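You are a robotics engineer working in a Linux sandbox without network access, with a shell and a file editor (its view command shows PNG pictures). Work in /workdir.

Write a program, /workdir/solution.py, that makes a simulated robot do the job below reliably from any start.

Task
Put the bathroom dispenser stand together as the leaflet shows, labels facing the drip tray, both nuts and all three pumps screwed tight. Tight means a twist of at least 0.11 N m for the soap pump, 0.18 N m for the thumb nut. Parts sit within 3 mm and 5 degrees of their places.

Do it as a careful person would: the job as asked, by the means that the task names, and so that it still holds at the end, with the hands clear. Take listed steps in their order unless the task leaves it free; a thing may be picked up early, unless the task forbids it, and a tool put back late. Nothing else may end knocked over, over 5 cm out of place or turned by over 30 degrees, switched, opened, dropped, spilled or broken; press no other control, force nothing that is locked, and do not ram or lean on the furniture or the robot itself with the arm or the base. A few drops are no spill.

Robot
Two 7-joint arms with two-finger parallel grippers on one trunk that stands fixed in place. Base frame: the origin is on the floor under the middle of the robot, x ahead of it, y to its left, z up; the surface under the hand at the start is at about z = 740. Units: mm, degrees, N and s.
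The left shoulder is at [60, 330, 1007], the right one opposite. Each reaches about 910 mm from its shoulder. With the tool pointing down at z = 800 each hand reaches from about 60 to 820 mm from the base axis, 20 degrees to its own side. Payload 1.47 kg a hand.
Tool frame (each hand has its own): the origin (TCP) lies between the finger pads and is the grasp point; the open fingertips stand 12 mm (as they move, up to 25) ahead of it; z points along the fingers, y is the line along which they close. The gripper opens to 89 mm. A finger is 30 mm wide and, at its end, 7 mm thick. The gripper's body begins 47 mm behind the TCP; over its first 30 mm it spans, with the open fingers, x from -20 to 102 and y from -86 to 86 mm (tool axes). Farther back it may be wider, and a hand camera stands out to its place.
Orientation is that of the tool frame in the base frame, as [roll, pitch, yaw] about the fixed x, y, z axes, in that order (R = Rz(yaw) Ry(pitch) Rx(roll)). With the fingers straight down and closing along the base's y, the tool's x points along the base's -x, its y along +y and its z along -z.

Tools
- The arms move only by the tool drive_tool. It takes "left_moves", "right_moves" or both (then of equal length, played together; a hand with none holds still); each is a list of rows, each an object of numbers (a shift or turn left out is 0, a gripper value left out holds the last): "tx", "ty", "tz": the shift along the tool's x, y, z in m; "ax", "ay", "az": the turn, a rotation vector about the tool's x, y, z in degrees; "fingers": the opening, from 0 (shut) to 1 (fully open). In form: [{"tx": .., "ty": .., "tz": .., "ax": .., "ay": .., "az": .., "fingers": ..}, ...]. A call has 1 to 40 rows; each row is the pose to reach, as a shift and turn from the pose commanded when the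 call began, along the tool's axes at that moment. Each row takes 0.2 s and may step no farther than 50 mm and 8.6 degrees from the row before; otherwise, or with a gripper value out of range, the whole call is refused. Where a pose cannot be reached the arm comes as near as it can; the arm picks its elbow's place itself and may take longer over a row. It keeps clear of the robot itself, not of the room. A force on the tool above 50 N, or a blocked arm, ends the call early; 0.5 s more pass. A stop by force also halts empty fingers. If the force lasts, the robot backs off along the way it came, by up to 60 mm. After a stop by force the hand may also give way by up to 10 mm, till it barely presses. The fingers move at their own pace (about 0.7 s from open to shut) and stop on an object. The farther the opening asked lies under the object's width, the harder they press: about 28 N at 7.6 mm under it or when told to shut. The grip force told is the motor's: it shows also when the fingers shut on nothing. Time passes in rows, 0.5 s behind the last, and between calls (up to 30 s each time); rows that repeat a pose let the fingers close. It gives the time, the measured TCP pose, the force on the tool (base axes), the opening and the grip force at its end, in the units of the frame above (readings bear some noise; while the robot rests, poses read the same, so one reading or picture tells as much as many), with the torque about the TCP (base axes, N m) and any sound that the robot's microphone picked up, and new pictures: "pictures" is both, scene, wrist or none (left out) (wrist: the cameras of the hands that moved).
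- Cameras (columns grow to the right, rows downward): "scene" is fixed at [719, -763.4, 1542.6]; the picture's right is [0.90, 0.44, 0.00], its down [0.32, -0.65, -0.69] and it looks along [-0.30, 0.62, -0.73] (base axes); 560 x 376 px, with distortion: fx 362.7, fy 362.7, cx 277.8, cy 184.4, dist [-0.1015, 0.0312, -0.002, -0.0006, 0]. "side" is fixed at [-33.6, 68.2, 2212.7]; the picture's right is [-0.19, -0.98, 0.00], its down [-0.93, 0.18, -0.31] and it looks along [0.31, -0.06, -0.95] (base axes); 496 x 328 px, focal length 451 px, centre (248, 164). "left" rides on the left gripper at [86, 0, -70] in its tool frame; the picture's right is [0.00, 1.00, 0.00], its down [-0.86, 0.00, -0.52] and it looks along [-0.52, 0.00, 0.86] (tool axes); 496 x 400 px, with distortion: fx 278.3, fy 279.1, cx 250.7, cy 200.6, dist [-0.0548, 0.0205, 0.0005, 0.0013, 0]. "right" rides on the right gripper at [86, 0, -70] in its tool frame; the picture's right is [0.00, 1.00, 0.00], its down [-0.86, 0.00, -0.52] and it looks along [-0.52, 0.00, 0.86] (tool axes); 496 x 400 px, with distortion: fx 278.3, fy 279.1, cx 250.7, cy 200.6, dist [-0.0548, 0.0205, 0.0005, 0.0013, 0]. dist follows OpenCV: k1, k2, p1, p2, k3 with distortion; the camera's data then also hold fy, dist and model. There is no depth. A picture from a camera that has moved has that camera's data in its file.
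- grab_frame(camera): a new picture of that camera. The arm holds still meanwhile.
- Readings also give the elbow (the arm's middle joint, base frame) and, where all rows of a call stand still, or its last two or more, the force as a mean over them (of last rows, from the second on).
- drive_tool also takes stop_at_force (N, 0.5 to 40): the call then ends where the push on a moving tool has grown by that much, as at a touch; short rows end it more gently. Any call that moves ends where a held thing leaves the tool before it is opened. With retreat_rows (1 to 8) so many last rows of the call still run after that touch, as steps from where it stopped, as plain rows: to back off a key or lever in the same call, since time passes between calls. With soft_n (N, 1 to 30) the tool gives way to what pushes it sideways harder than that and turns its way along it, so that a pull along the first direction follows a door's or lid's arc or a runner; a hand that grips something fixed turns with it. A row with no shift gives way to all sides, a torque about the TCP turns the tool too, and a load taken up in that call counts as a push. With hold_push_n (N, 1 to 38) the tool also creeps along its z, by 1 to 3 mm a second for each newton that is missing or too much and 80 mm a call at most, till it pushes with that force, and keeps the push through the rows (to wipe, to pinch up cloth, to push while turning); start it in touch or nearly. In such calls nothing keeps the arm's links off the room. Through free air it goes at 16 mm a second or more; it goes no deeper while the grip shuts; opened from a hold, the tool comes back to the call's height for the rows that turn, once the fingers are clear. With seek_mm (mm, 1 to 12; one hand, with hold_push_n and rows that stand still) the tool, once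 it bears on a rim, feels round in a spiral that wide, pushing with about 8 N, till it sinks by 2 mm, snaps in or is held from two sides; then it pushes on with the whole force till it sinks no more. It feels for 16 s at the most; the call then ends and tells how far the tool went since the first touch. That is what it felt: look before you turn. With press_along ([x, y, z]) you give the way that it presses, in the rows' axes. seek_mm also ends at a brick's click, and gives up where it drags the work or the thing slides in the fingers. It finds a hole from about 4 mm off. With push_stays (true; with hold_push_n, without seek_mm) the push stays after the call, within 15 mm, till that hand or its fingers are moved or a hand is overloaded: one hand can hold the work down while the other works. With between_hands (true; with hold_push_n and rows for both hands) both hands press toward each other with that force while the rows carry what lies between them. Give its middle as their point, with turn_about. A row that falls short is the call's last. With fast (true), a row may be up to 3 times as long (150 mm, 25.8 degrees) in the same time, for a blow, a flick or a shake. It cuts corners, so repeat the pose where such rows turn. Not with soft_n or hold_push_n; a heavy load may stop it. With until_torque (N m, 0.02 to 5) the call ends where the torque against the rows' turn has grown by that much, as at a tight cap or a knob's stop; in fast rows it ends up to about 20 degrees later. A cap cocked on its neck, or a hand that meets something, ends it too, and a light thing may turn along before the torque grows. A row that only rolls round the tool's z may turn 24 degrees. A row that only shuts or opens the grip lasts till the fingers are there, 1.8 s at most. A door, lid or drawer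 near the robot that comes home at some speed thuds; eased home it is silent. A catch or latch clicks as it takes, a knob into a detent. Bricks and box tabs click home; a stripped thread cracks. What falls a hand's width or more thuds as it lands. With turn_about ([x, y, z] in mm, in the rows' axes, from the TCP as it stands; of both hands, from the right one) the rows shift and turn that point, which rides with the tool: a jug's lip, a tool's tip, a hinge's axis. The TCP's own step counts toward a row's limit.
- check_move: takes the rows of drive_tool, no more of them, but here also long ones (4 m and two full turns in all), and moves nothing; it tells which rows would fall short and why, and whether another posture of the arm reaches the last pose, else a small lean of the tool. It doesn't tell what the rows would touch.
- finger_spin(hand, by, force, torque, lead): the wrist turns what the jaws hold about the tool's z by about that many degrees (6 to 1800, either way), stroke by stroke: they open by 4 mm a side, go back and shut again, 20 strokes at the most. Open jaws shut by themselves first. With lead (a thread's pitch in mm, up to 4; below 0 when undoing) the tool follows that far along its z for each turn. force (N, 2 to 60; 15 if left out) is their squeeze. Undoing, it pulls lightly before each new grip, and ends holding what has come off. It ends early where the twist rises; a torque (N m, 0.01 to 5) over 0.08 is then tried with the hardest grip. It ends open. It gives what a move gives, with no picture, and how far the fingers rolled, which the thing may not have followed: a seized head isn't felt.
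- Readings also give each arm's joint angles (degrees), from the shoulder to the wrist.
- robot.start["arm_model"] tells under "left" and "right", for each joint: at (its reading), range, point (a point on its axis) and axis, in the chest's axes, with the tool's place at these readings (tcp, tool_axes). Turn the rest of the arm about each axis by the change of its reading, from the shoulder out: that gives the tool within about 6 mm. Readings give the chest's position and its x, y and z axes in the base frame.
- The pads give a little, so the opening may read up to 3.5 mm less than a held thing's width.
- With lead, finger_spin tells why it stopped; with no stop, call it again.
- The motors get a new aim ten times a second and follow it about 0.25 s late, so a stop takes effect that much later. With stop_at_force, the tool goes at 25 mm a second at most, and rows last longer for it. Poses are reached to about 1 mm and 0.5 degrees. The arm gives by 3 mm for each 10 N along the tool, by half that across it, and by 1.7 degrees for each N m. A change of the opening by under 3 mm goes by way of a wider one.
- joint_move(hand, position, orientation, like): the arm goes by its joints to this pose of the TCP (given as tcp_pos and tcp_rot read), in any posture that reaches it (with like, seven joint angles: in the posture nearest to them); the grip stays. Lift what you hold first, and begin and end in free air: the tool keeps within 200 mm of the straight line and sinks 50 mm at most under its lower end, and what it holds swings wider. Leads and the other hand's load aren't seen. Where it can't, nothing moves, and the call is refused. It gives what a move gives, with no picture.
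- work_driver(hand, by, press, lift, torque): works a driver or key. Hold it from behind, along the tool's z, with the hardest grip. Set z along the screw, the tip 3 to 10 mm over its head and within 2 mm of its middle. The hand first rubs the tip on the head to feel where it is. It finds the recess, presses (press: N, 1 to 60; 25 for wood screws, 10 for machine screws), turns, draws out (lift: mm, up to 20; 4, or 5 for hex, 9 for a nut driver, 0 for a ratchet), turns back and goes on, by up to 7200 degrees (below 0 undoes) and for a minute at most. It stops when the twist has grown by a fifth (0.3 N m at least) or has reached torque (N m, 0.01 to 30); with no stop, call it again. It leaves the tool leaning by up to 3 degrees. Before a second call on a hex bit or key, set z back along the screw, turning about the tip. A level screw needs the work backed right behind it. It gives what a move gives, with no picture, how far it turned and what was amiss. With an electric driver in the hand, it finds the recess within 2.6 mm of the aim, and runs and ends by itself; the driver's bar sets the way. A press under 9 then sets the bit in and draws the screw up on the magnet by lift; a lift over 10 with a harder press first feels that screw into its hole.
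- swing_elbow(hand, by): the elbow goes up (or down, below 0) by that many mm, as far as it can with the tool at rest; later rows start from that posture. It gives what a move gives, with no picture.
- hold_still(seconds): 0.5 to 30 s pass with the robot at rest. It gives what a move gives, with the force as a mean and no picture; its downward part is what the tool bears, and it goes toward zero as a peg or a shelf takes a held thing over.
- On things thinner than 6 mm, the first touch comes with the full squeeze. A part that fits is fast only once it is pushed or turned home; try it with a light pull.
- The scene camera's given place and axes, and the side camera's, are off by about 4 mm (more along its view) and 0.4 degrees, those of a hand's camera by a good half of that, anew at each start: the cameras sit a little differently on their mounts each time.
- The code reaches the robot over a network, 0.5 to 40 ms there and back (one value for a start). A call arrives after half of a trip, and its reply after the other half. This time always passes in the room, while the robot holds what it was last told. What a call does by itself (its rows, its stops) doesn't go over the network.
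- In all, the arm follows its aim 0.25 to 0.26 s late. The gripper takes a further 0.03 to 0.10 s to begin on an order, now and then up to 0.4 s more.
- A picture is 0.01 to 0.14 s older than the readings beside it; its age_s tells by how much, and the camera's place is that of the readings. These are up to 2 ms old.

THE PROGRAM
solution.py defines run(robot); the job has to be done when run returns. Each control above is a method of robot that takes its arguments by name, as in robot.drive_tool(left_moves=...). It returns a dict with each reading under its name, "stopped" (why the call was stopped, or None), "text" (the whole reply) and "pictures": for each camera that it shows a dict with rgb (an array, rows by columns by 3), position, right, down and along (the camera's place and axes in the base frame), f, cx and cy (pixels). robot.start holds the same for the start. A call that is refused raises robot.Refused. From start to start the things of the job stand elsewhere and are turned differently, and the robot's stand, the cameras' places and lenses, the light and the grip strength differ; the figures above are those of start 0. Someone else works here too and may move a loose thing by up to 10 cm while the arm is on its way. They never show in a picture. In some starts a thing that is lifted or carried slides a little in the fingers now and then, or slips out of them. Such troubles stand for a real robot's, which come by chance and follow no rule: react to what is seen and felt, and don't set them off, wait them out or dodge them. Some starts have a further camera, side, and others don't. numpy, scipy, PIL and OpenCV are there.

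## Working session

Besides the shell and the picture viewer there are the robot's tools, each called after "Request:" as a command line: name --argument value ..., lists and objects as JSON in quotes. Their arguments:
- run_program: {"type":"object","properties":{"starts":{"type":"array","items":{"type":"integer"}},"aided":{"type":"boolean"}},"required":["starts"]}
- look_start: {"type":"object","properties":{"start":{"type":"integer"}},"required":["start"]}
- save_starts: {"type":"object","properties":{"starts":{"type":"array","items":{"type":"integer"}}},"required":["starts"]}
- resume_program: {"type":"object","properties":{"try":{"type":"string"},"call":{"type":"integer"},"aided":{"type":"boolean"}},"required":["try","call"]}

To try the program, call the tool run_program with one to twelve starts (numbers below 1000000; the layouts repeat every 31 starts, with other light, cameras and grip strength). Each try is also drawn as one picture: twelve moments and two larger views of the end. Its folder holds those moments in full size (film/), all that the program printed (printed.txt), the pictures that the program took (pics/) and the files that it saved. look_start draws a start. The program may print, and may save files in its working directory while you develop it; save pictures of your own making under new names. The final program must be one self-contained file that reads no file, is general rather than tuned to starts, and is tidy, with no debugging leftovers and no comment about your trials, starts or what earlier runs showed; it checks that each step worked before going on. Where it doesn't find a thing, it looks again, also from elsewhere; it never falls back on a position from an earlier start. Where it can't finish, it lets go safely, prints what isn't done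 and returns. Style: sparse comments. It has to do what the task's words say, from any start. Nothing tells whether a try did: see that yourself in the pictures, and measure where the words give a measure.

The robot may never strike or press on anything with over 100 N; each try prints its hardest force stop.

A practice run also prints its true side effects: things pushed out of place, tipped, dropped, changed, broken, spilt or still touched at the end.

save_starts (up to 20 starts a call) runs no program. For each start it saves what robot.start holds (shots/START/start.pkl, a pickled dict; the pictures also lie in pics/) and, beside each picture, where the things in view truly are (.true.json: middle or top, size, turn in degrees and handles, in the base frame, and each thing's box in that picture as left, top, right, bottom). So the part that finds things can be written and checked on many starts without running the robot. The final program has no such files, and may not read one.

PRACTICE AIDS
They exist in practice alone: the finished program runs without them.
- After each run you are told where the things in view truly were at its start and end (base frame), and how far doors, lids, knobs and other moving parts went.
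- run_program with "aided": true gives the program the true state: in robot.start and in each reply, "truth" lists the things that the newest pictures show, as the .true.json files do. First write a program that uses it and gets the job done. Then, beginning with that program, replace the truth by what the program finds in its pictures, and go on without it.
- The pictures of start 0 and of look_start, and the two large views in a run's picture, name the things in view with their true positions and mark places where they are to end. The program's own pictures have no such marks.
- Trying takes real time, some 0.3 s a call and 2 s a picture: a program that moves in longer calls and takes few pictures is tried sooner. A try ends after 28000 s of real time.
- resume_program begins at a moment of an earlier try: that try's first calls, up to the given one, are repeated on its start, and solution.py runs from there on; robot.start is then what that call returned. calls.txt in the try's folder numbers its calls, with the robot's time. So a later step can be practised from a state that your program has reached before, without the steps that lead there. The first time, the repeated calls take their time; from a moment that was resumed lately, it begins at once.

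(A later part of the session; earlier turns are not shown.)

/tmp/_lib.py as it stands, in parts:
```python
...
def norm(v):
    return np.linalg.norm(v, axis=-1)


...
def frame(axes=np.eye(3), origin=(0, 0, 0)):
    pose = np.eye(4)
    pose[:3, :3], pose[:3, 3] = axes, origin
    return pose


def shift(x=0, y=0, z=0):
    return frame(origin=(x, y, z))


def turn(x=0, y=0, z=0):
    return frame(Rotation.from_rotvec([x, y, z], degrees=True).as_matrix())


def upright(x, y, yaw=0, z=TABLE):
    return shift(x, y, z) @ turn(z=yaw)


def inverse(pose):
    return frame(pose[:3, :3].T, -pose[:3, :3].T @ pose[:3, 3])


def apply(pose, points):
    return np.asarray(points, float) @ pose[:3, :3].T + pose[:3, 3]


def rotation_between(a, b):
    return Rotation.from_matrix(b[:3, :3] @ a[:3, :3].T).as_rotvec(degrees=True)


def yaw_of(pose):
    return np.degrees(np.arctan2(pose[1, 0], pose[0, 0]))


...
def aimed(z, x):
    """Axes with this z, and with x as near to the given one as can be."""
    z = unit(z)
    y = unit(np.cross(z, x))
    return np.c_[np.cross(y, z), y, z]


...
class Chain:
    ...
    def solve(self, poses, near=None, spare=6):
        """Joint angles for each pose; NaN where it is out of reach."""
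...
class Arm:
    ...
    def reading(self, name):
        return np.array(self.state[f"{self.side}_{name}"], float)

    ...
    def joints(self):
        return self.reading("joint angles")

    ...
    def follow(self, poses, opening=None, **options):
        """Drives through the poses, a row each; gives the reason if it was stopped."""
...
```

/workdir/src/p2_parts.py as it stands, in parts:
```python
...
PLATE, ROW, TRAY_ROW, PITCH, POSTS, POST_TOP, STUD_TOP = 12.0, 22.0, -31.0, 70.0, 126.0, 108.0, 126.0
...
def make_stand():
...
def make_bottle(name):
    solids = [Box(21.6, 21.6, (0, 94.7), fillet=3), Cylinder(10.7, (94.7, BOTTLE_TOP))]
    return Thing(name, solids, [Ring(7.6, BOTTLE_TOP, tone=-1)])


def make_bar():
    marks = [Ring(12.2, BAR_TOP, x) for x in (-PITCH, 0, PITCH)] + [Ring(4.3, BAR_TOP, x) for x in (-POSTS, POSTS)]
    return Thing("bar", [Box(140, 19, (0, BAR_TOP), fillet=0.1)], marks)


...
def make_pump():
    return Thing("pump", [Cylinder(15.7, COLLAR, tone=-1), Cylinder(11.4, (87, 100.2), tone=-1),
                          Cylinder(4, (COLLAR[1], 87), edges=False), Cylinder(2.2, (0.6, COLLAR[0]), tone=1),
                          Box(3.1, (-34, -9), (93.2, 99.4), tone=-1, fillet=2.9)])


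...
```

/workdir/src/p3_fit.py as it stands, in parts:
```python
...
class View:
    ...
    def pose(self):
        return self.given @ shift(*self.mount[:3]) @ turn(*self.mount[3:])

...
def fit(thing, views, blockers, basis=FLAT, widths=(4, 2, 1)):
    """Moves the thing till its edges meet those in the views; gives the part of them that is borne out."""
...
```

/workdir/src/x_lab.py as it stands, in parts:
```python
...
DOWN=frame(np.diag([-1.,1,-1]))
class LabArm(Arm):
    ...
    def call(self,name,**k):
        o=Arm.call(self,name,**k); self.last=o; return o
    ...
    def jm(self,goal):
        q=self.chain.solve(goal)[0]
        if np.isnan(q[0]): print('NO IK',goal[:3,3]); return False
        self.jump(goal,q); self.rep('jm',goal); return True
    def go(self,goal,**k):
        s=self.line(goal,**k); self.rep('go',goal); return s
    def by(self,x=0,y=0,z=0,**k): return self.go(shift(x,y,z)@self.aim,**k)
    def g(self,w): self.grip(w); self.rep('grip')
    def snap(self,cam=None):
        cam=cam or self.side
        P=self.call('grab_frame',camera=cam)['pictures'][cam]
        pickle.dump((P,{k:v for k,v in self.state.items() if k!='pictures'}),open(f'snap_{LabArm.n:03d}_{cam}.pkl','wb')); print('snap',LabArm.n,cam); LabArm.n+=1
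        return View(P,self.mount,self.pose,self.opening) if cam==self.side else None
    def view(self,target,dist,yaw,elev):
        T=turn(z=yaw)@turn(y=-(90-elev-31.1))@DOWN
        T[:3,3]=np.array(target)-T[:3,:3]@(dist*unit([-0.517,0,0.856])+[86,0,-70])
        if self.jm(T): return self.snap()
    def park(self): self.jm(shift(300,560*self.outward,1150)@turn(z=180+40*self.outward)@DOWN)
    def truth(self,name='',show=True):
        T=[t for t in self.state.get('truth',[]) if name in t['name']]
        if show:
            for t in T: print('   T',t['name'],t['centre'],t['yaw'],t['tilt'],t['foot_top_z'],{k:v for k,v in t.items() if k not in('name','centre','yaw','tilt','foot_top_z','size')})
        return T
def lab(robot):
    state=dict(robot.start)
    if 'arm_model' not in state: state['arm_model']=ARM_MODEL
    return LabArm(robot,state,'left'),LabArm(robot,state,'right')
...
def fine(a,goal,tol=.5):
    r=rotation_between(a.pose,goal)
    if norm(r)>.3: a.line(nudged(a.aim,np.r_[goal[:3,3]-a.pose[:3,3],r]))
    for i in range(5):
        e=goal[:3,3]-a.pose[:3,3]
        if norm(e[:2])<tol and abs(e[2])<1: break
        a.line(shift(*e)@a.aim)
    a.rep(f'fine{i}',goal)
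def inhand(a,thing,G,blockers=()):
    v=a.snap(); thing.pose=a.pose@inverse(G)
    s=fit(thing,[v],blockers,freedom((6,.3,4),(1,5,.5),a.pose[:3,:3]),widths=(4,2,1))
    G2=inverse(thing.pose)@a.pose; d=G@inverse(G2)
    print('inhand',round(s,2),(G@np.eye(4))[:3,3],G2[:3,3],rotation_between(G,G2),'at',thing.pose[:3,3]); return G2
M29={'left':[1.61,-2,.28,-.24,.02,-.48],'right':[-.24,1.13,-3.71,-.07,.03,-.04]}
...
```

View /workdir/view/a.png

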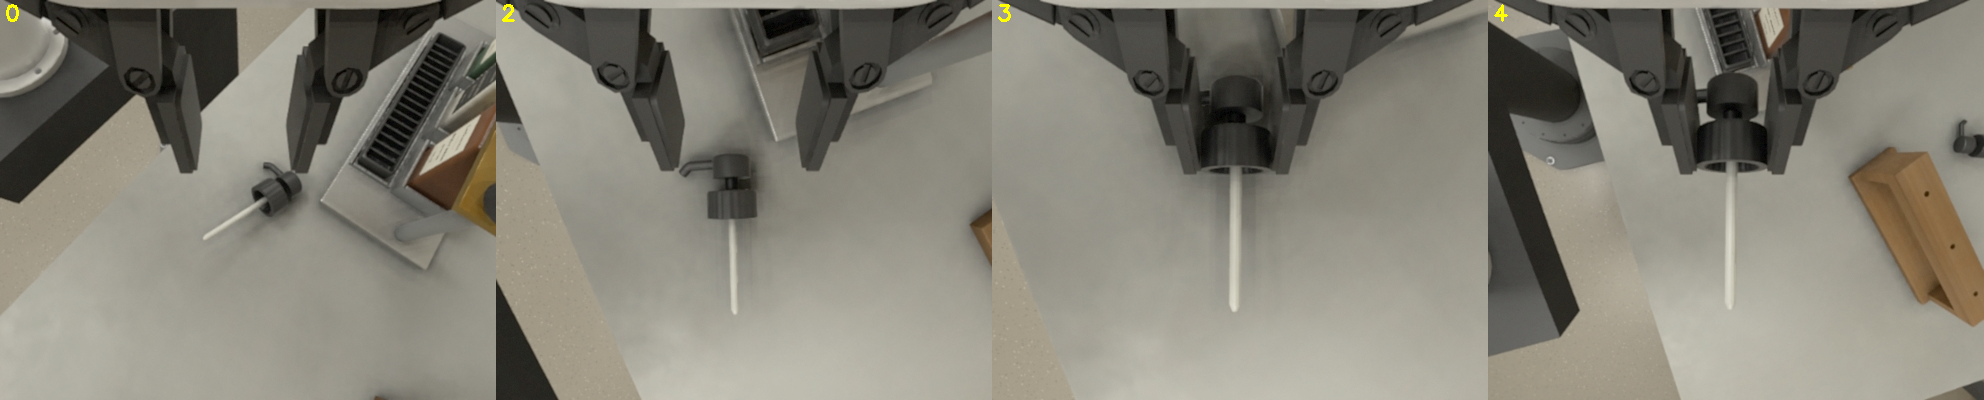

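```bash
cd /workdir; ls runs/013_start29; cat runs/013_start29/printed.txt | cut -c1-330; tail -20 runs/013_start29/calls.txt; cat view/ov.txt | head -40
```

```text
calls.txt
film
film.png
pics
printed.txt
snap_000_right.pkl
snap_001_right.pkl
snap_002_right.pkl
snap_003_right.pkl
snap_004_right.pkl
snap_005_right.pkl
solution.py
399.0 r go [ 510.8 -224.7  986.4] err [-1.7  3.3  2.1] [0. 0. 0.] q[ 10  -3   2 118   1  64  99] F[0.1 0.  0.5] T[-0.02, 0.01, 0.0] w40.4 g0.0 
400.5 r jm [ 386.  -297.8  905.2] err [-0.   0.4 -0.1] [0.  0.1 0.3] q[ 11 -29   2 157 -18  46  75] F[ 0.5 -1.1  0.6] T[-0.04, 0.02, -0.02] w40.4 g0.0 
snap 0 right
404.0 r jm [ 386.  -296.   905.7] err [-0.  -0.2  0.4] [-0.2 -0.1 -0.1] q[  1 -32  -1 160  18  42 -62] F[ 0.1 -0.6  0. ] T[-0.03, 0.02, 0.02] w40.4 g0.0 
snap 1 right
pump 0.7145235289568 [ 381.7 -346.   770.4] 102.6096779182526
45 -1 [[ 29.1  23.    0.  128.  -33.5  67.6 157.7]] [[  53.8   46.2   -0.    92.3   76.2   34.4 -114.4]]
    0 [-0.3  0.8 -0.5] [[-5.0, 25.0, 0.0, 108.0, 50.0, 84.0, 41.0], [-6.0, 18.0, 0.0, 105.0, 49.0, 91.0, 48.0]]
    30 [-0.7  0.5 -0.5] [[0.0, 43.0, 0.0, 78.0, 34.0, 106.0, 34.0], [-0.0, 38.0, 0.0, 74.0, 35.0, 114.0, 40.0]]
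    60 [-0.8  0.1 -0.5] [[9.0, 64.0, 0.0, 40.0, 20.0, 131.0, 23.0], [nan, nan, nan, nan, nan, nan, nan]]
    90 [-0.8 -0.3 -0.5] [[nan, nan, nan, nan, nan, nan, nan], [nan, nan, nan, nan, nan, nan, nan]]
    120 [-0.5 -0.7 -0.5] [[31.0, 61.0, -0.0, 45.0, -21.0, 127.0, -25.0], [nan, nan, nan, nan, nan, nan, nan]]
    150 [-0.1 -0.8 -0.5] [[39.0, 41.0, -0.0, 82.0, -35.0, 104.0, -35.0], [40.0, 36.0, -0.0, 77.0, -37.0, 112.0, -41.0]]
    180 [ 0.3 -0.8 -0.5] [[44.0, 23.0, -0.0, 111.0, -52.0, 82.0, -41.0], [45.0, 16.0, -0.0, 109.0, -50.0, 89.0, -49.0]]
    210 [ 0.7 -0.5 -0.5] [[43.0, 7.0, -0.0, 136.0, -75.0, 60.0, -44.0], [44.0, -3.0, -0.0, 134.0, -68.0, 64.0, -56.0]]
    240 [ 0.8 -0.1 -0.5] [[49.0, 16.0, 0.0, 150.0, 67.0, -51.0, 165.0], [51.0, 3.0, 0.0, 144.0, 85.0, -47.0, 140.0]]
    270 [ 0.8  0.3 -0.5] [[nan, nan, nan, nan, nan, nan, nan], [nan, nan, nan, nan, nan, nan, nan]]
    300 [ 0.5  0.7 -0.5] [[-12.0, 18.0, -0.0, 147.0, -73.0, -52.0, -163.0], [-13.0, 5.0, -0.0, 141.0, -89.0, -49.0, -139.0]]
    330 [ 0.1  0.8 -0.5] [[-4.0, 8.0, 0.0, 134.0, 72.0, 62.0, 44.0], [-5.0, -1.0, 0.0, 132.0, 66.0, 67.0, 55.0]]
30 -1 [[ 22.3  12.8   0.  138.5 -30.5  52.  150.8]] [[ 56.5  46.9  -0.   88.3  44.8  31.9 -84.1]]
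    0 [-0.3  0.9 -0.3] [[-9.0, 35.0, 0.0, 103.0, 56.0, 96.0, 36.0], [-9.0, 26.0, 0.0, 103.0, 57.0, 101.0, 43.0]]
    30 [-0.7  0.6 -0.3] [[-2.0, 56.0, 0.0, 66.0, 41.0, 120.0, 36.0], [-3.0, 49.0, 0.0, 65.0, 44.0, 126.0, 42.0]]
    60 [-0.9  0.1 -0.3] [[nan, nan, nan, nan, nan, nan, nan], [nan, nan, nan, nan, nan, nan, nan]]
    90 [-0.9 -0.3 -0.3] [[nan, nan, nan, nan, nan, nan, nan], [nan, nan, nan, nan, nan, nan, nan]]
    120 [-0.6 -0.7 -0.3] [[nan, nan, nan, nan, nan, nan, nan], [nan, nan, nan, nan, nan, nan, nan]]
    150 [-0.1 -0.9 -0.3] [[42.0, 53.0, -0.0, 71.0, -42.0, 117.0, -36.0], [43.0, 46.0, -0.0, 70.0, -45.0, 123.0, -42.0]]
    180 [ 0.3 -0.9 -0.3] [[48.0, 33.0, -0.0, 107.0, -58.0, 93.0, -35.0], [49.0, 24.0, -0.0, 106.0, -59.0, 98.0, -43.0]]
    210 [ 0.7 -0.6 -0.3] [[49.0, 15.0, -0.0, 135.0, -83.0, 74.0, -31.0], [49.0, 3.0, -0.0, 136.0, -80.0, 76.0, -43.0]]
    240 [ 0.9 -0.1 -0.3] [[38.0, 0.0, -0.0, 154.0, -124.0, 57.0, -22.0], [51.0, 14.0, 0.0, 152.0, 64.0, -66.0, 167.0]]
    270 [ 0.9  0.3 -0.3] [[nan, nan, nan, nan, nan, nan, nan], [nan, nan, nan, nan, nan, nan, nan]]
    300 [ 0.6  0.7 -0.3] [[-1.0, 2.0, 0.0, 153.0, 118.0, 58.0, 23.0], [-13.0, 16.0, -0.0, 148.0, -70.0, -66.0, -164.0]]
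    330 [ 0.1  0.9 -0.3] [[-10.0, 17.0, 0.0, 132.0, 80.0, 76.0, 32.0], [-11.0, 6.0, 0.0, 133.0, 77.0, 78.0, 43.0]]
25 1 [[ 19.7   9.9  -0.  141.8 -28.6  46.8 -32.5]] [[ 57.   47.7   0.   85.7  34.   33.9 105.9]]
    0 [-0.4  0.9 -0.2] [[-10.0, 38.0, -0.0, 101.0, 58.0, 99.0, -146.0], [-10.0, 29.0, -0.0, 102.0, 59.0, 104.0, -139.0]]
    30 [-0.8  0.6 -0.2] [[-3.0, 60.0, -0.0, 62.0, 44.0, 124.0, -143.0], [-3.0, 53.0, -0.0, 62.0, 47.0, 129.0, -137.0]]
    60 [-1.   0.2 -0.2] [[nan, nan, nan, nan, nan, nan, nan], [nan, nan, nan, nan, nan, nan, nan]]
    90 [-0.9 -0.4 -0.2] [[nan, nan, nan, nan, nan, nan, nan], [nan, nan, nan, nan, nan, nan, nan]]
    120 [-0.6 -0.8 -0.2] [[nan, nan, nan, nan, nan, nan, nan], [nan, nan, nan, nan, nan, nan, nan]]
    150 [-0.2 -1.  -0.2] [[43.0, 57.0, 0.0, 68.0, -45.0, 121.0, 143.0], [43.0, 50.0, 0.0, 68.0, -48.0, 126.0, 138.0]]
    180 [ 0.4 -0.9 -0.2] [[49.0, 36.0, 0.0, 105.0, -60.0, 97.0, 146.0], [50.0, 27.0, 0.0, 106.0, -61.0, 102.0, 139.0]]
    210 [ 0.8 -0.6 -0.2] [[50.0, 19.0, 0.0, 134.0, -85.0, 79.0, 152.0], [51.0, 6.0, 0.0, 136.0, -83.0, 80.0, 141.0]]
    240 [ 1.  -0.2 -0.2] [[48.0, 37.0, 0.0, 148.0, 56.0, -81.0, 5.0], [50.0, 19.0, -0.0, 152.0, 61.0, -73.0, -8.0]]
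    270 [ 0.9  0.4 -0.2] [[nan, nan, nan, nan, nan, nan, nan], [17.0, 13.0, 0.0, 166.0, -4.0, -77.0, 0.0]]
    300 [ 0.6  0.8 -0.2] [[-11.0, 38.0, -0.0, 146.0, -61.0, -79.0, -3.0], [-12.0, 21.0, 0.0, 148.0, -66.0, -73.0, 10.0]]
    330 [ 0.2  1.  -0.2] [[-12.0, 20.0, -0.0, 131.0, 82.0, 80.0, -151.0], [-12.0, 8.0, -0.0, 133.0, 80.0, 82.0, -141.0]]
406.3 r grip [ 386.  -296.   905.7]  q[  1 -32  -1 160  18  42 -62] F[-0.6 -0.1  0. ] T[0.02, 0.03, 0.0] w51.6 g0.0 
411.1 r jm [ 412.  -230.6  925.4] err [ 0.2  0.2 -0.4] [-0.   0.   0.2] q[ 33   9   1 118 -28  90 148] F[ 0.  -0.5  0.3] T[0.0, -0.02, -0.01] w51.6 g0.1 
412.6 r go [ 414.1 -229.6  816.9] err [ 2.3  1.2 11.1] [ 1.2 -4.7 -0.4] q[ 33  18   0 125 -31  72 159] F[-7.5 -3.5 29.5] T[0.69, -2.6, -0.21] w53.0 g4.6 
snap 2 right
413.7 r go [ 414.7 -232.7  809.5] err [11.1 29.6 36.2] [ 2.5 -8.8  0.7] q[ 34  16   0 129 -34  67 163] F[-1.3 -0.5 -0.3] T[0.0, -0.04, 0.06] w54.8 g0.0 stopped in row 2 (right hand): the force on the tool passed its limit  stops so far: 1, the hardest at 66 N
417.8 r fine4 [ 403.  -265.5  770.1] err [ 0.1 -0.5 -0.3] [ 2.5 -8.2  1.8] q[ 32  18  -3 135 -38  59 165] F[-0.7 -1.3  3.9] T[0.0, 0.14, 0.03] w58.7 g0.4  stops so far: 2, the hardest at 66 N
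419.4 r grip [ 403.9 -263.5  771.1]  q[ 32  18  -2 135 -38  59 164] F[-0.1  0.2  2.5] T[0.0, 0.06, 0.04] w31.8 g27.7  stops so far: 2, the hardest at 66 N
snap 3 right
421.4 r go [ 407.1 -265.2  970.3] err [ 2.8 -0.9  0.6] [-0.   1.1  0. ] q[ 32  -5   0 126 -32  87 148] F[-0.2  0.2  0.2] T[0.03, 0.01, 0.01] w31.8 g27.5  stops so far: 2, the hardest at 66 N
snap 4 right
snap 5 right
inhand 0.58 [17.6  5.  81.6] [17.3  5.  82.2] [-0.8  5.1 -0.5] at [ 387.1 -347.   971.2]
   T soap pump [621.0, -19.0, 752.0] -8.0 90 [728.0, 777.0] {}
   T soap pump [391.0, -298.0, 957.0] 132.0 103 [922.0, 992.0] {}
   T soap pump [785.0, -349.0, 758.0] -75.0 102 [726.0, 791.0] {}
   T pump holder [648.0, -445.0, 779.0] -69.0 0 [740.0, 818.0] {}
[[0.43957, 0.26633, -0.85782, 17.32655], [0.13077, -0.96383, -0.23223, 4.9851], [-0.88864, -0.01009, -0.4585, 82.24327], [0.0, 0.0, 0.0, 1.0]]
189 399.0 s drive_tool
190 400.5 s joint_move
191 400.5 s grab_frame
192 404.0 s joint_move
193 404.1 s grab_frame
194 406.3 s drive_tool
195 411.1 s joint_move
196 412.6 s drive_tool
197 412.7 s grab_frame
198 413.7 s drive_tool
199 414.6 s drive_tool
200 415.6 s drive_tool
201 416.3 s drive_tool
202 417.0 s drive_tool
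203 417.8 s drive_tool
204 419.4 s drive_tool
205 419.4 s grab_frame
206 421.4 s drive_tool
207 421.4 s grab_frame
208 421.5 s grab_frame
0 ['scene', 'right', 'left', 'side'] [383.3, 80.9, 1105.1] [376.2, -268.9, 1071.0] [-0.1, 0.0, 1007.0]
    bar rest [442.0, 298.0, 747.0] [192.0, 60.0, 14.0] -71.0 0 [740.0, 754.0]
    body wash bottle [322.0, 4.0, 798.0] [44.0, 44.0, 117.0] 33.0 0 [740.0, 857.0]
    conditioner bottle [325.0, 187.0, 798.0] [44.0, 44.0, 117.0] 67.0 0 [740.0, 857.0]
    dispenser stand [570.0, -117.0, 803.0] [284.0, 112.0, 126.0] -164.0 0 [740.0, 866.0]
    drip tray [405.0, -347.0, 748.0] [180.0, 34.0, 16.0] -100.0 0 [740.0, 756.0]
    lock bar [442.0, 298.0, 757.0] [280.0, 38.0, 6.0] -71.0 0 [754.0, 760.0]
    pump holder [532.0, -360.0, 779.0] [230.0, 70.0, 78.0] -90.0 0 [740.0, 818.0]
    shampoo bottle [448.0, 69.0, 798.0] [44.0, 44.0, 117.0] 142.0 0 [740.0, 857.0]
    soap pump [386.0, -110.0, 758.0] [32.0, 52.0, 101.0] -139.0 102 [726.0, 791.0]
    soap pump [451.0, -365.0, 752.0] [32.0, 52.0, 101.0] -16.0 90 [728.0, 777.0]
    soap pump [692.0, -329.0, 758.0] [32.0, 52.0, 101.0] -159.0 102 [726.0, 791.0]
    thumb nut [389.0, -489.0, 749.0] [27.0, 27.0, 18.0] -35.0 0 [740.0, 758.0]
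    thumb nut [746.0, -365.0, 749.0] [27.0, 27.0, 18.0] 141.0 0 [740.0, 758.0]
1 ['scene', 'right', 'left', 'side'] [351.4, 172.4, 1105.0] [446.9, -200.0, 1068.2] [0.1, -0.0, 1007.0]
    body wash bottle [550.0, 490.0, 798.0] [44.0, 44.0, 117.0] 172.0 0 [740.0, 857.0]
    conditioner bottle [699.0, 199.0, 798.0] [44.0, 44.0, 117.0] -147.0 0 [740.0, 857.0]
    dispenser stand [722.0, 34.0, 803.0] [284.0, 112.0, 126.0] 163.0 0 [740.0, 866.0]
    drip tray [536.0, -177.0, 748.0] [180.0, 34.0, 16.0] -91.0 0 [740.0, 756.0]
    lock bar [758.0, 431.0, 757.0] [280.0, 38.0, 6.0] -112.0 0 [754.0, 760.0]
    pump holder [732.0, -210.0, 779.0] [230.0, 70.0, 78.0] -90.0 0 [740.0, 818.0]
    shampoo bottle [584.0, 392.0, 798.0] [44.0, 44.0, 117.0] -153.0 0 [740.0, 857.0]
    soap pump [501.0, -267.0, 752.0] [32.0, 52.0, 101.0] 26.0 90 [728.0, 777.0]
    soap pump [505.0, -120.0, 754.0] [32.0, 52.0, 101.0] -63.0 80 [715.0, 793.0]
    soap pump [653.0, -71.0, 758.0] [32.0, 52.0, 101.0] 36.0 100 [726.0, 789.0]
    thumb nut [466.0, -163.0, 749.0] [27.0, 27.0, 18.0] -171.0 0 [740.0, 758.0]
    thumb nut [658.0, -197.0, 749.0] [27.0, 27.0, 18.0] 9.0 0 [740.0, 758.0]
2 ['scene', 'right', 'left', 'side'] [373.5, 118.0, 1104.6] [387.4, -253.4, 1059.1] [-0.0, -0.1, 1007.2]
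    bar rest [519.0, 255.0, 747.0] [192.0, 60.0, 14.0] -70.0 0 [740.0, 754.0]
    body wash bottle [352.0, 274.0, 798.0] [44.0, 44.0, 117.0] -5.0 0 [740.0, 857.0]
    conditioner bottle [668.0, 229.0, 798.0] [44.0, 44.0, 117.0] -105.0 0 [740.0, 857.0]
    dispenser stand [609.0, -46.0, 803.0] [284.0, 112.0, 126.0] -93.0 0 [740.0, 866.0]
    drip tray [426.0, -419.0, 748.0] [180.0, 34.0, 16.0] 13.0 0 [740.0, 756.0]
    lock bar [519.0, 255.0, 757.0] [280.0, 38.0, 6.0] -70.0 0 [754.0, 760.0]
    pump holder [603.0, -401.0, 779.0] [230.0, 70.0, 78.0] -100.0 0 [740.0, 818.0]
    shampoo bottle [398.0, 188.0, 798.0] [44.0, 44.0, 117.0] 101.0 0 [740.0, 857.0]
    soap pump [288.0, -275.0, 758.0] [32.0, 52.0, 101.0] 69.0 102 [726.0, 791.0]
    soap pump [560.0, -423.0, 762.0] [32.0, 52.0, 101.0] -53.0 100 [734.0, 791.0]
    soap pump [595.0, -267.0, 759.0] [32.0, 52.0, 101.0] -120.0 102 [728.0, 790.0]
    thumb nut [388.0, -91.0, 749.0] [27.0, 27.0, 18.0] 1.0 0 [740.0, 758.0]
```

```bash
cd /workdir; cat > src/e9.py <<'EOF'
def run(robot):
    L,R=lab(robot)
    L.mount[:]=M29['left']; R.mount[:]=M29['right']
    G=np.array([[0.43957, 0.26633, -0.85782, 17.32655], [0.13077, -0.96383, -0.23223, 4.9851], [-0.88864, -0.01009, -0.4585, 82.24327], [0.0, 0.0, 0.0, 1.0]])
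    G=frame(aimed(G[:3,2],G[:3,0]),G[:3,3])
    S=upright(479.3,-103.7,-84.8)
    R.by(z=80)
    V=[L.view(apply(S,[0,ROW,100]),250,y,65) for y in (120,200)]
    L.truth('bottle'); L.truth('stand'); L.truth('bar'); L.truth('nut')
    st=make_stand(); st.pose=S; bar=make_bar(); bar.pose=S@shift(0,ROW,108)
    bs=[make_bottle('b') for i in range(3)]
    for b,x in zip(bs,(-70,0,70)): b.pose=S@shift(x,ROW,12)
    al=[st,bar]+bs
    for t in al: print(t.name,fit(t,V,al),t.pose[:3,3],yaw_of(t.pose))
    L.park()
    B=shift(*bs[2].pose[:3,3])@turn(z=yaw_of(S))
    top=B@shift(z=117)@turn(z=0)
    R.jm(top@shift(z=40)@G)
    G=inhand(R,make_pump(),G)
    fine(R,top@shift(z=10)@G); R.snap()
    R.go(top@shift(z=-52)@G,stop_at_force=5); fine(R,top@shift(z=-58)@G); R.snap()
    R.go(top@shift(z=-80)@G,step=2,stop_at_force=5); print('pump origin',(R.pose@inverse(G))[:3,3]-top[:3,3]); R.snap(); R.truth('pump')
    R.g(50); R.snap(); R.truth('pump')
    R.go(R.aim@shift(z=-60)); R.snap(); R.truth('pump')
    R.by(z=80)
    for y in (150,): R.view(top[:3,3],200,y,45); R.truth('pump')
EOF
tools/bx.sh e9; cat tools/bx.sh
```

```text
#!/bin/bash
cd /workdir; cat src/p[0-9]*.py src/x_lab.py src/$1.py > solution.py; python3 -m py_compile solution.py
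```

Request:
resume_program --try "runs/013_start29" --call 208 --aided true

```text
start 29: the program crashed; ended at 423 s after 2 calls; force stops 2, the hardest at 66 N; side effects: pump1 is still touched; picture: runs/014_start29/film.png
truly, at the start (base frame, mm): dispenser stand middle [480.0, -104.0, 803.0], turned -85.0 degrees; shampoo bottle middle [395.0, 117.0, 798.0], turned -71.0 degrees; conditioner bottle middle [476.0, 238.0, 798.0], turned -136.0 degrees; body wash bottle middle [369.0, -166.0, 798.0], turned -7.0 degrees; lock bar middle [595.0, 262.0, 757.0], turned -86.0 degrees; drip tray middle [404.0, -509.0, 748.0], turned -75.0 degrees; soap pump middle [621.0, -19.0, 752.0], turned -8.0 degrees; soap pump middle [385.0, -297.0, 758.0], turned 133.0 degrees; soap pump middle [785.0, -349.0, 758.0], turned -75.0 degrees; thumb nut middle [590.0, -85.0, 749.0], turned 93.0 degrees; thumb nut middle [309.0, -340.0, 749.0], turned 140.0 degrees
truly, at the end (base frame, mm): dispenser stand middle [479.0, -104.0, 803.0], turned -85.0 degrees; shampoo bottle middle [496.0, -32.0, 810.0], turned -85.0 degrees; conditioner bottle middle [501.0, -101.0, 810.0], turned -85.0 degrees; body wash bottle middle [508.0, -171.0, 810.0], turned -85.0 degrees; lock bar middle [501.0, -101.0, 851.0], turned -85.0 degrees; drip tray middle [449.0, -107.0, 760.0], turned -85.0 degrees; soap pump middle [621.0, -19.0, 752.0], turned -8.0 degrees; soap pump middle [390.0, -300.0, 1036.0], turned 135.0 degrees; soap pump middle [785.0, -349.0, 758.0], turned -75.0 degrees; thumb nut middle [590.0, -85.0, 749.0], turned 93.0 degrees; thumb nut middle [513.0, -227.0, 863.0], turned -102.0 degrees; pump holder middle [648.0, -445.0, 779.0],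 turned -69.0 degrees
422.6 r go [ 406.8 -265.7 1048.7] err [-0.1 -0.5 -1.3] [0. 0. 0.] q[ 32  -9   1 118 -32  98 142] F[ 0.1 -0.1  0.4] T[-0.03, 0.01, -0.01] w31.6 g27.6  stops so far: 2, the hardest at 66 N
Traceback (most recent call last):
  File "solution.py", line 599, in call
    reply = getattr(self.robot, name)(**arguments)
Refused: it found no way there; nothing moved

The above exception was the direct cause of the following exception:

Traceback (most recent call last):
  File "solution.py", line 719, in run
    V=[L.view(apply(S,[0,ROW,100]),250,y,65) for y in (120,200)]
       ~~~~~~^^^^^^^^^^^^^^^^^^^^^^^^^^^^^^^
  File "solution.py", line 671, in view
    if self.jm(T): return self.snap()
       ~~~~~~~^^^
  File "solution.py", line 658, in jm
    self.jump(goal,q); self.rep('jm',goal); return True
    ~~~~~~~~~^^^^^^^^
  File "solution.py", line 636, in jump
    stopped = self.call("joint_move", hand=self.side, position=goal[:3, 3].tolist(),
              ~~~~~~~~~^^^^^^^^^^^^^^^^^^^^^^^^^^^^^^^^^^^^^^^^^^^^^^^^^^^^^^^^^^^^^
  File "solution.py", line 647, in call
    o=Arm.call(self,name,**k); self.last=o; return o
  File "solution.py", line 601, in call
    raise Trouble(f"the {self.side} arm refused {name}: {refusal}") from refusal
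<run_path>.Trouble: the left arm refused joint_move: it found no way there; nothing moved
```

```bash
cd /workdir; sed -i 's/    R.by(z=80)\n    V/XX/; 0,/    R.by(z=80)/s//    R.by(z=80); R.jm(shift(0,-300,0)@R.aim)/' src/e9.py; head -8 src/e9.py | cut -c1-120; tools/bx.sh e9
```

```text
def run(robot):
    L,R=lab(robot)
    L.mount[:]=M29['left']; R.mount[:]=M29['right']
    G=np.array([[0.43957, 0.26633, -0.85782, 17.32655], [0.13077, -0.96383, -0.23223, 4.9851], [-0.88864, -0.01009, -0.4
    G=frame(aimed(G[:3,2],G[:3,0]),G[:3,3])
    S=upright(479.3,-103.7,-84.8)
    R.by(z=80); R.jm(shift(0,-300,0)@R.aim)
    V=[L.view(apply(S,[0,ROW,100]),250,y,65) for y in (120,200)]
```

Request:
resume_program --try "runs/013_start29" --call 208 --aided true

```text
start 29: the program ran to its end; ended at 453 s after 29 calls; force stops 0; side effects: none; picture: runs/015_start29/film.png
truly, at the start (base frame, mm): dispenser stand middle [480.0, -104.0, 803.0], turned -85.0 degrees; shampoo bottle middle [395.0, 117.0, 798.0], turned -71.0 degrees; conditioner bottle middle [476.0, 238.0, 798.0], turned -136.0 degrees; body wash bottle middle [369.0, -166.0, 798.0], turned -7.0 degrees; lock bar middle [595.0, 262.0, 757.0], turned -86.0 degrees; drip tray middle [404.0, -509.0, 748.0], turned -75.0 degrees; soap pump middle [621.0, -19.0, 752.0], turned -8.0 degrees; soap pump middle [385.0, -297.0, 758.0], turned 133.0 degrees; soap pump middle [785.0, -349.0, 758.0], turned -75.0 degrees; thumb nut middle [590.0, -85.0, 749.0], turned 93.0 degrees; thumb nut middle [309.0, -340.0, 749.0], turned 140.0 degrees
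truly, at the end (base frame, mm): dispenser stand middle [479.0, -104.0, 803.0], turned -85.0 degrees; shampoo bottle middle [496.0, -32.0, 810.0], turned -85.0 degrees; conditioner bottle middle [501.0, -101.0, 810.0], turned -85.0 degrees; body wash bottle middle [509.0, -171.0, 810.0], turned -85.0 degrees; lock bar middle [501.0, -101.0, 851.0], turned -85.0 degrees; drip tray middle [449.0, -107.0, 760.0], turned -85.0 degrees; soap pump middle [621.0, -19.0, 752.0], turned -8.0 degrees; soap pump middle [499.0, -172.0, 851.0], turned -82.0 degrees; soap pump middle [785.0, -349.0, 758.0], turned -75.0 degrees; thumb nut middle [590.0, -85.0, 749.0], turned 93.0 degrees; thumb nut middle [513.0, -227.0, 863.0], turned -102.0 degrees; pump holder middle [648.0, -445.0, 779.0], turned -69.0 degrees
p 3 right
442.3 r go [ 514.6 -186.1  898.1] err [ 0.1  1.3 -0.8] [-0.2 -0.1 -0.1] q[ -9  27   2 107  53  89  39] F[-0.3 -0.6 -0.2] T[0.01, 0.0, -0.01] w31.7 g27.4  stops so far: 2, the hardest at 66 N
445.9 r fine4 [ 514.7 -187.3  892.2] err [ 0.2  0.1 -0.7] [-0.2 -0.1 -0.1] q[ -9  28   2 107  53  88  38] F[-0.9  0.1 -0.3] T[-0.03, -0.01, -0.02] w31.7 g27.2  stops so far: 2, the hardest at 66 N
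snap 4 right
448.1 r go [ 515.  -187.5  882.5] err [ 0.5 -0.1 11.6] [-0.2 -0.1 -0.1] q[ -9  29   2 107  53  88  38] F[0.  0.6 0. ] T[-0.01, 0.06, -0.02] w31.7 g27.8 stopped in row 8 (right hand): the force on the tool changed by as muc stops so far: 2, the hardest at 66 N
pump origin [  0.7  -0.3 -68.4]
snap 5 right
   T soap pump [621.0, -19.0, 752.0] -8.0 90 [728.0, 777.0] {}
   T soap pump [499.0, -172.0, 851.0] -82.0 0 [800.0, 902.0] {}
   T soap pump [785.0, -349.0, 758.0] -75.0 102 [726.0, 791.0] {}
   T pump holder [648.0, -445.0, 779.0] -69.0 0 [740.0, 818.0] {}
449.1 r grip [ 515.  -187.5  882.4]  q[ -9  29   2 107  53  88  38] F[ 0.8 -0.6  0.8] T[0.0, 0.0, -0.03] w49.4 g0.1  stops so far: 2, the hardest at 66 N
snap 6 right
   T soap pump [621.0, -19.0, 752.0] -8.0 90 [728.0, 777.0] {}
   T soap pump [499.0, -172.0, 851.0] -82.0 0 [800.0, 901.0] {}
   T soap pump [785.0, -349.0, 758.0] -75.0 102 [726.0, 791.0] {}
   T pump holder [648.0, -445.0, 779.0] -69.0 0 [740.0, 818.0] {}
450.1 r go [ 531.8 -238.9  906.7] err [-1.7 -0.6 -1.8] [-0.  -0.   0.1] q[-13  31   0 100  50  95  39] F[1.  0.9 0.6] T[0.0, 0.02, 0.01] w49.4 g0.0  stops so far: 2, the hardest at 66 N
snap 7 right
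   T soap pump [621.0, -19.0, 752.0] -8.0 90 [728.0, 777.0] {}
   T soap pump [499.0, -172.0, 851.0] -82.0 0 [800.0, 901.0] {}
   T soap pump [785.0, -349.0, 758.0] -75.0 102 [726.0, 791.0] {}
   T pump holder [648.0, -445.0, 779.0] -69.0 0 [740.0, 818.0] {}
451.2 r go [ 533.7 -240.9  987.5] err [ 0.2 -2.6 -1. ] [-0.1  0.  -0. ] q[-14  25   0  96  50 102  46] F[-0.6  0.1  0.4] T[-0.01, 0.04, 0.02] w49.4 g0.0  stops so far: 2, the hardest at 66 N
452.8 r jm [ 543.5 -189.9  963. ] err [-0.5  1.2 -0.1] [-0.  0. -0.] q[11 15  1 98  9 78 39] F[ 0.2  0.2 -0.6] T[0.04, 0.0, 0.0] w49.4 g0.1  stops so far: 2, the hardest at 66 N
snap 8 right
   T soap pump [621.0, -19.0, 752.0] -8.0 90 [728.0, 777.0] {}
   T soap pump [499.0, -172.0, 851.0] -82.0 0 [800.0, 901.0] {}
   T soap pump [785.0, -349.0, 758.0] -75.0 102 [726.0, 791.0] {}
   T pump holder [648.0, -445.0, 779.0] -69.0 0 [740.0, 818.0] {}
```

```bash
cd /workdir; head -42 runs/015_start29/printed.txt | cut -c1-200 | grep -v "T soap\|T pump h"; cat tools/snaps.py; python3 tools/snaps.py runs/015_start29 view/a.png 3 1.3 0 0 1 3 5 7 8; tail -3 runs/015_start29/calls.txt
```

```text
422.6 r go [ 407.  -265.7 1048.6] err [ 0.2 -0.8 -0.9] [0. 0. 0.] q[ 32  -9   1 118 -32  98 142] F[0.4 0.  0. ] T[-0.01, 0.02, 0.03] w31.7 g27.7  stops so far: 2, the hardest at 66 N
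424.3 r jm [ 407.2 -565.2 1048.4] err [ 0.4 -0.3 -1.1] [ 0.1 -0.1 -0. ] q[-16 -20   0 133 -44  66 109] F[ 1.   0.4 -1.5] T[-0.01, -0.03, 0.01] w31.7 g26.9  stops so far: 2, the hardest at 66 N
427.4 l jm [ 515.5 -125.2  988.5] err [0.4 0.5 0.7] [-0.2  0.2  0.1] q[ 43  30   1  74   1  70 -16] F[-0.6 -0.1  0.4] T[0.01, 0.0, 0.02] w49.4 g0.0  stops so far: 2, the hardest at 66 N
snap 0 left
430.6 l jm [527.3 -92.5 988. ] err [ 0.1 -0.3  0.2] [0.1 0.  0. ] q[45 30 -1 74 -5 74 65] F[ 1.  -0.3 -0.4] T[-0.02, 0.02, 0.01] w49.4 g0.1  stops so far: 2, the hardest at 66 N
snap 1 left
   T shampoo bottle [496.0, -32.0, 810.0] -85.0 0 [752.0, 869.0] {}
   T conditioner bottle [501.0, -101.0, 810.0] -85.0 0 [752.0, 869.0] {}
   T body wash bottle [508.0, -171.0, 810.0] -85.0 0 [752.0, 869.0] {}
   T dispenser stand [479.0, -104.0, 803.0] -85.0 0 [740.0, 866.0] {}
   T lock bar [501.0, -101.0, 851.0] -85.0 0 [848.0, 854.0] {}
   T bar rest [596.0, 262.0, 747.0] -86.0 0 [740.0, 754.0] {}
   T thumb nut [590.0, -85.0, 749.0] 93.0 0 [740.0, 758.0] {}
   T thumb nut [513.0, -227.0, 863.0] -102.0 0 [854.0, 872.0] {}
stand 0.6274825330552412 [ 479.6 -103.2  740. ] -84.49553021872694
bar 0.7081885913222846 [ 500.7 -100.6  848. ] -84.78213305103004
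b 0.6427113670653521 [495.6 -31.4 752. ] -71.62134130336986
b 0.7435269075201256 [ 501.  -100.6  752. ] -88.3072402086645
b 0.6587344998070348 [ 508.3 -170.5  752. ] -86.28199403439456
434.0 l jm [ 300.7  560.2 1150. ] err [0.7 0.2 0. ] [-0.  -0.1 -0.3] q[-42 -26  -1 111   0  94  -3] F[0.  0.4 0. ] T[-0.02, 0.01, 0.0] w49.4 g0.1  stops so far: 2, the hardest at 66 N
436.7 r jm [ 515.4 -187.5  991.4] err [ 0.5 -0.2  0.2] [ 0.1 -0.1  0.2] q[ -9  19   2 104  52  96  48] F[-0.1 -0.6 -0.6] T[0.03, 0.0, 0.02] w31.7 g27.7  stops so far: 2, the hardest at 66 N
snap 2 right
inhand 0.59 [17.3  5.  82.2] [17.4  4.6 81.9] [-0.3  1.8 -0.1] at [ 509.9 -173.   909. ]
439.2 r fine2 [ 514.3 -187.7  961.2] err [-0.2 -0.3  0.3] [-0.2 -0.1 -0.1] q[ -9  21   2 106  53  94  45] F[-0.7 -0.3  0.2] T[0.0, -0.06, 0.0] w31.7 g27.7  stops so far: 2, the hardest at 66 N
snap 3 right
442.3 r go [ 514.6 -186.1  898.1] err [ 0.1  1.3 -0.8] [-0.2 -0.1 -0.1] q[ -9  27   2 107  53  89  39] F[-0.3 -0.6 -0.2] T[0.01, 0.0, -0.01] w31.7 g27.4  stops so far: 2, the hardest at 66 N
445.9 r fine4 [ 514.7 -187.3  892.2] err [ 0.2  0.1 -0.7] [-0.2 -0.1 -0.1] q[ -9  28   2 107  53  88  38] F[-0.9  0.1 -0.3] T[-0.03, -0.01, -0.02] w31.7 g27.2  stops so far: 2, the hardest at 66 N
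snap 4 right
448.1 r go [ 515.  -187.5  882.5] err [ 0.5 -0.1 11.6] [-0.2 -0.1 -0.1] q[ -9  29   2 107  53  88  38] F[0.  0.6 0. ] T[-0.01, 0.06, -0.02] w31.7 g27.8 stopped in row 8 (right hand): the force on the 
pump origin [  0.7  -0.3 -68.4]
snap 5 right
449.1 r grip [ 515.  -187.5  882.4]  q[ -9  29   2 107  53  88  38] F[ 0.8 -0.6  0.8] T[0.0, 0.0, -0.03] w49.4 g0.1  stops so far: 2, the hardest at 66 N
snap 6 right
450.1 r go [ 531.8 -238.9  906.7] err [-1.7 -0.6 -1.8] [-0.  -0.   0.1] q[-13  31   0 100  50  95  39] F[1.  0.9 0.6] T[0.0, 0.02, 0.01] w49.4 g0.0  stops so far: 2, the hardest at 66 N
import pickle,numpy as np,cv2,sys,glob
# usage: snaps.py dir out cols scale rot i j k...
d,out,cols,sc,rot=sys.argv[1],sys.argv[2],int(sys.argv[3]),float(sys.argv[4]),int(sys.argv[5])
ims=[]
for i in sys.argv[6:]:
    P,_=pickle.load(open(glob.glob(f'{d}/snap_{int(i):03d}_*.pkl')[0],'rb'))
    im=cv2.cvtColor(P['rgb'],cv2.COLOR_RGB2BGR)
    im=np.clip((im/255.)**0.7*255*1.1,0,255).astype(np.uint8)
    if rot: im=im[::-1,::-1]
    im=cv2.resize(im,None,fx=sc,fy=sc,interpolation=cv2.INTER_CUBIC)
    cv2.putText(im,str(i),(5,20),0,0.7,(0,255,255),2); ims.append(im)
H=max(i.shape[0] for i in ims);W=max(i.shape[1] for i in ims)
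ims=[np.pad(i,((0,H-i.shape[0]),(0,W-i.shape[1]),(0,0))) for i in ims]
while len(ims)%cols: ims.append(ims[0]*0)
cv2.imwrite(out,np.vstack([np.hstack(ims[i:i+cols]) for i in range(0,len(ims),cols)]))
235 451.2 s drive_tool
236 452.8 s joint_move
237 452.8 s grab_frame
```

View /workdir/view/a.png

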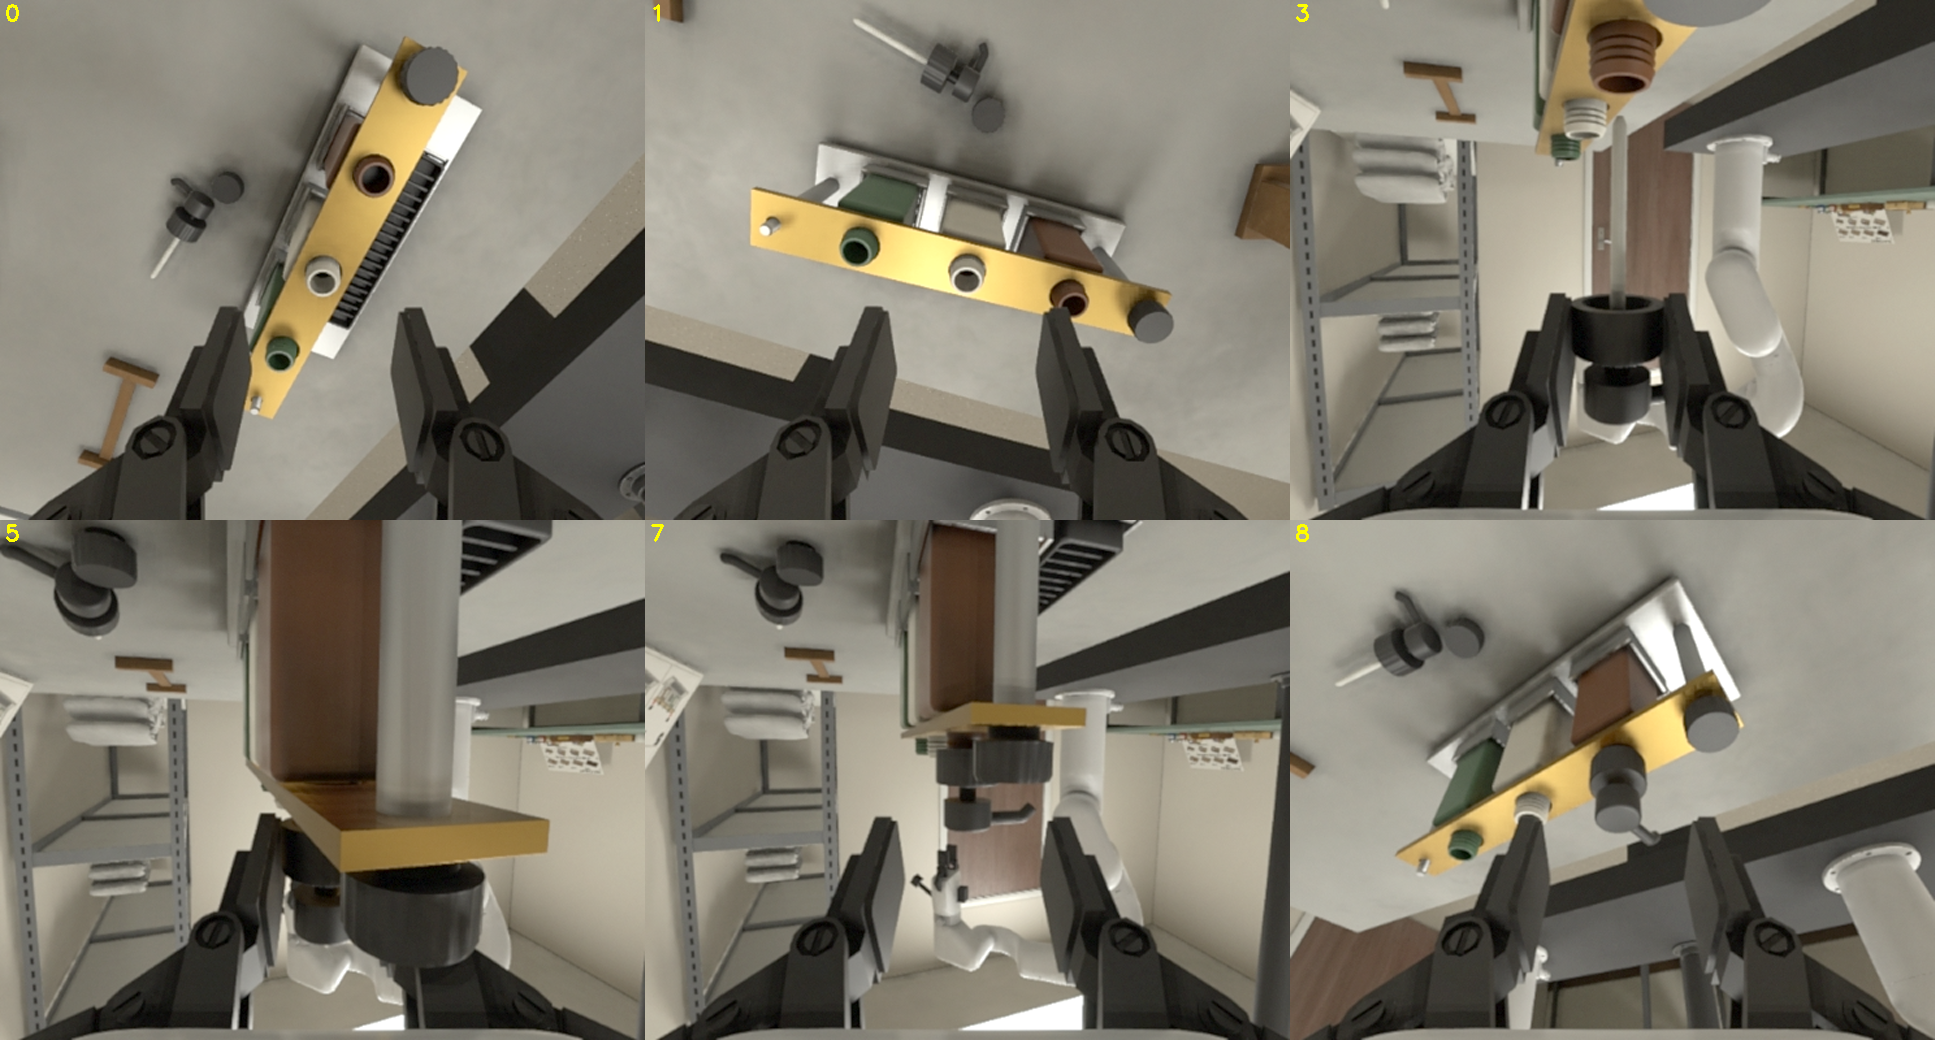

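```bash
cd /workdir; cat > src/e10.py <<'EOF'
def run(robot):
    L,R=lab(robot)
    L.mount[:]=M29['left']; R.mount[:]=M29['right']
    c=np.array([508.6,-170.8]); yaw=-82; z=800.6
    def tr():
        R.call('grab_frame',camera='right'); T=[t for t in R.truth('soap',False) if abs(t['centre'][1]+171)<30]
        return [(t['yaw'],t['tilt'],t['foot_top_z']) for t in T]
    for stroke in range(5):
        opts=[shift(*c,z+88.7)@turn(z=yaw+90+k)@DOWN for k in (0,180,-25,155,25,205)]
        q=R.chain.solve(np.array(opts)); i=np.nanargmin(q[:,6]); T=opts[i]
        R.quiet=True
        R.jm(shift(z=45)@T); R.go(shift(z=4)@T); fine(R,T); R.quiet=False
        R.g(0); print(tr())
        done=False
        while R.joints[6]<150:
            n=2 if R.joints[6]<120 else 1
            a=R.pose
            s=R.follow([R.aim@turn(z=24*(k+1)) for k in range(n)],hold_push_n=4,until_torque=.13)
            d=norm(rotation_between(a,R.pose)); yaw-=d
            print(f"{R.state['time_s']:.1f}",R.pose[:3,3],round(d),R.reading('ft_force'),R.state['right_torque'],R.opening,tr(),s)
            if s: done=True; break
        z=R.pose[2,3]-88.7
        R.g(46); print(tr(),yaw); 
        if done: break
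        R.by(z=45)
    R.by(z=60); R.view([*c,870],200,150,35); R.truth('soap')
EOF
tools/bx.sh e10
```

```text
(no output)
```

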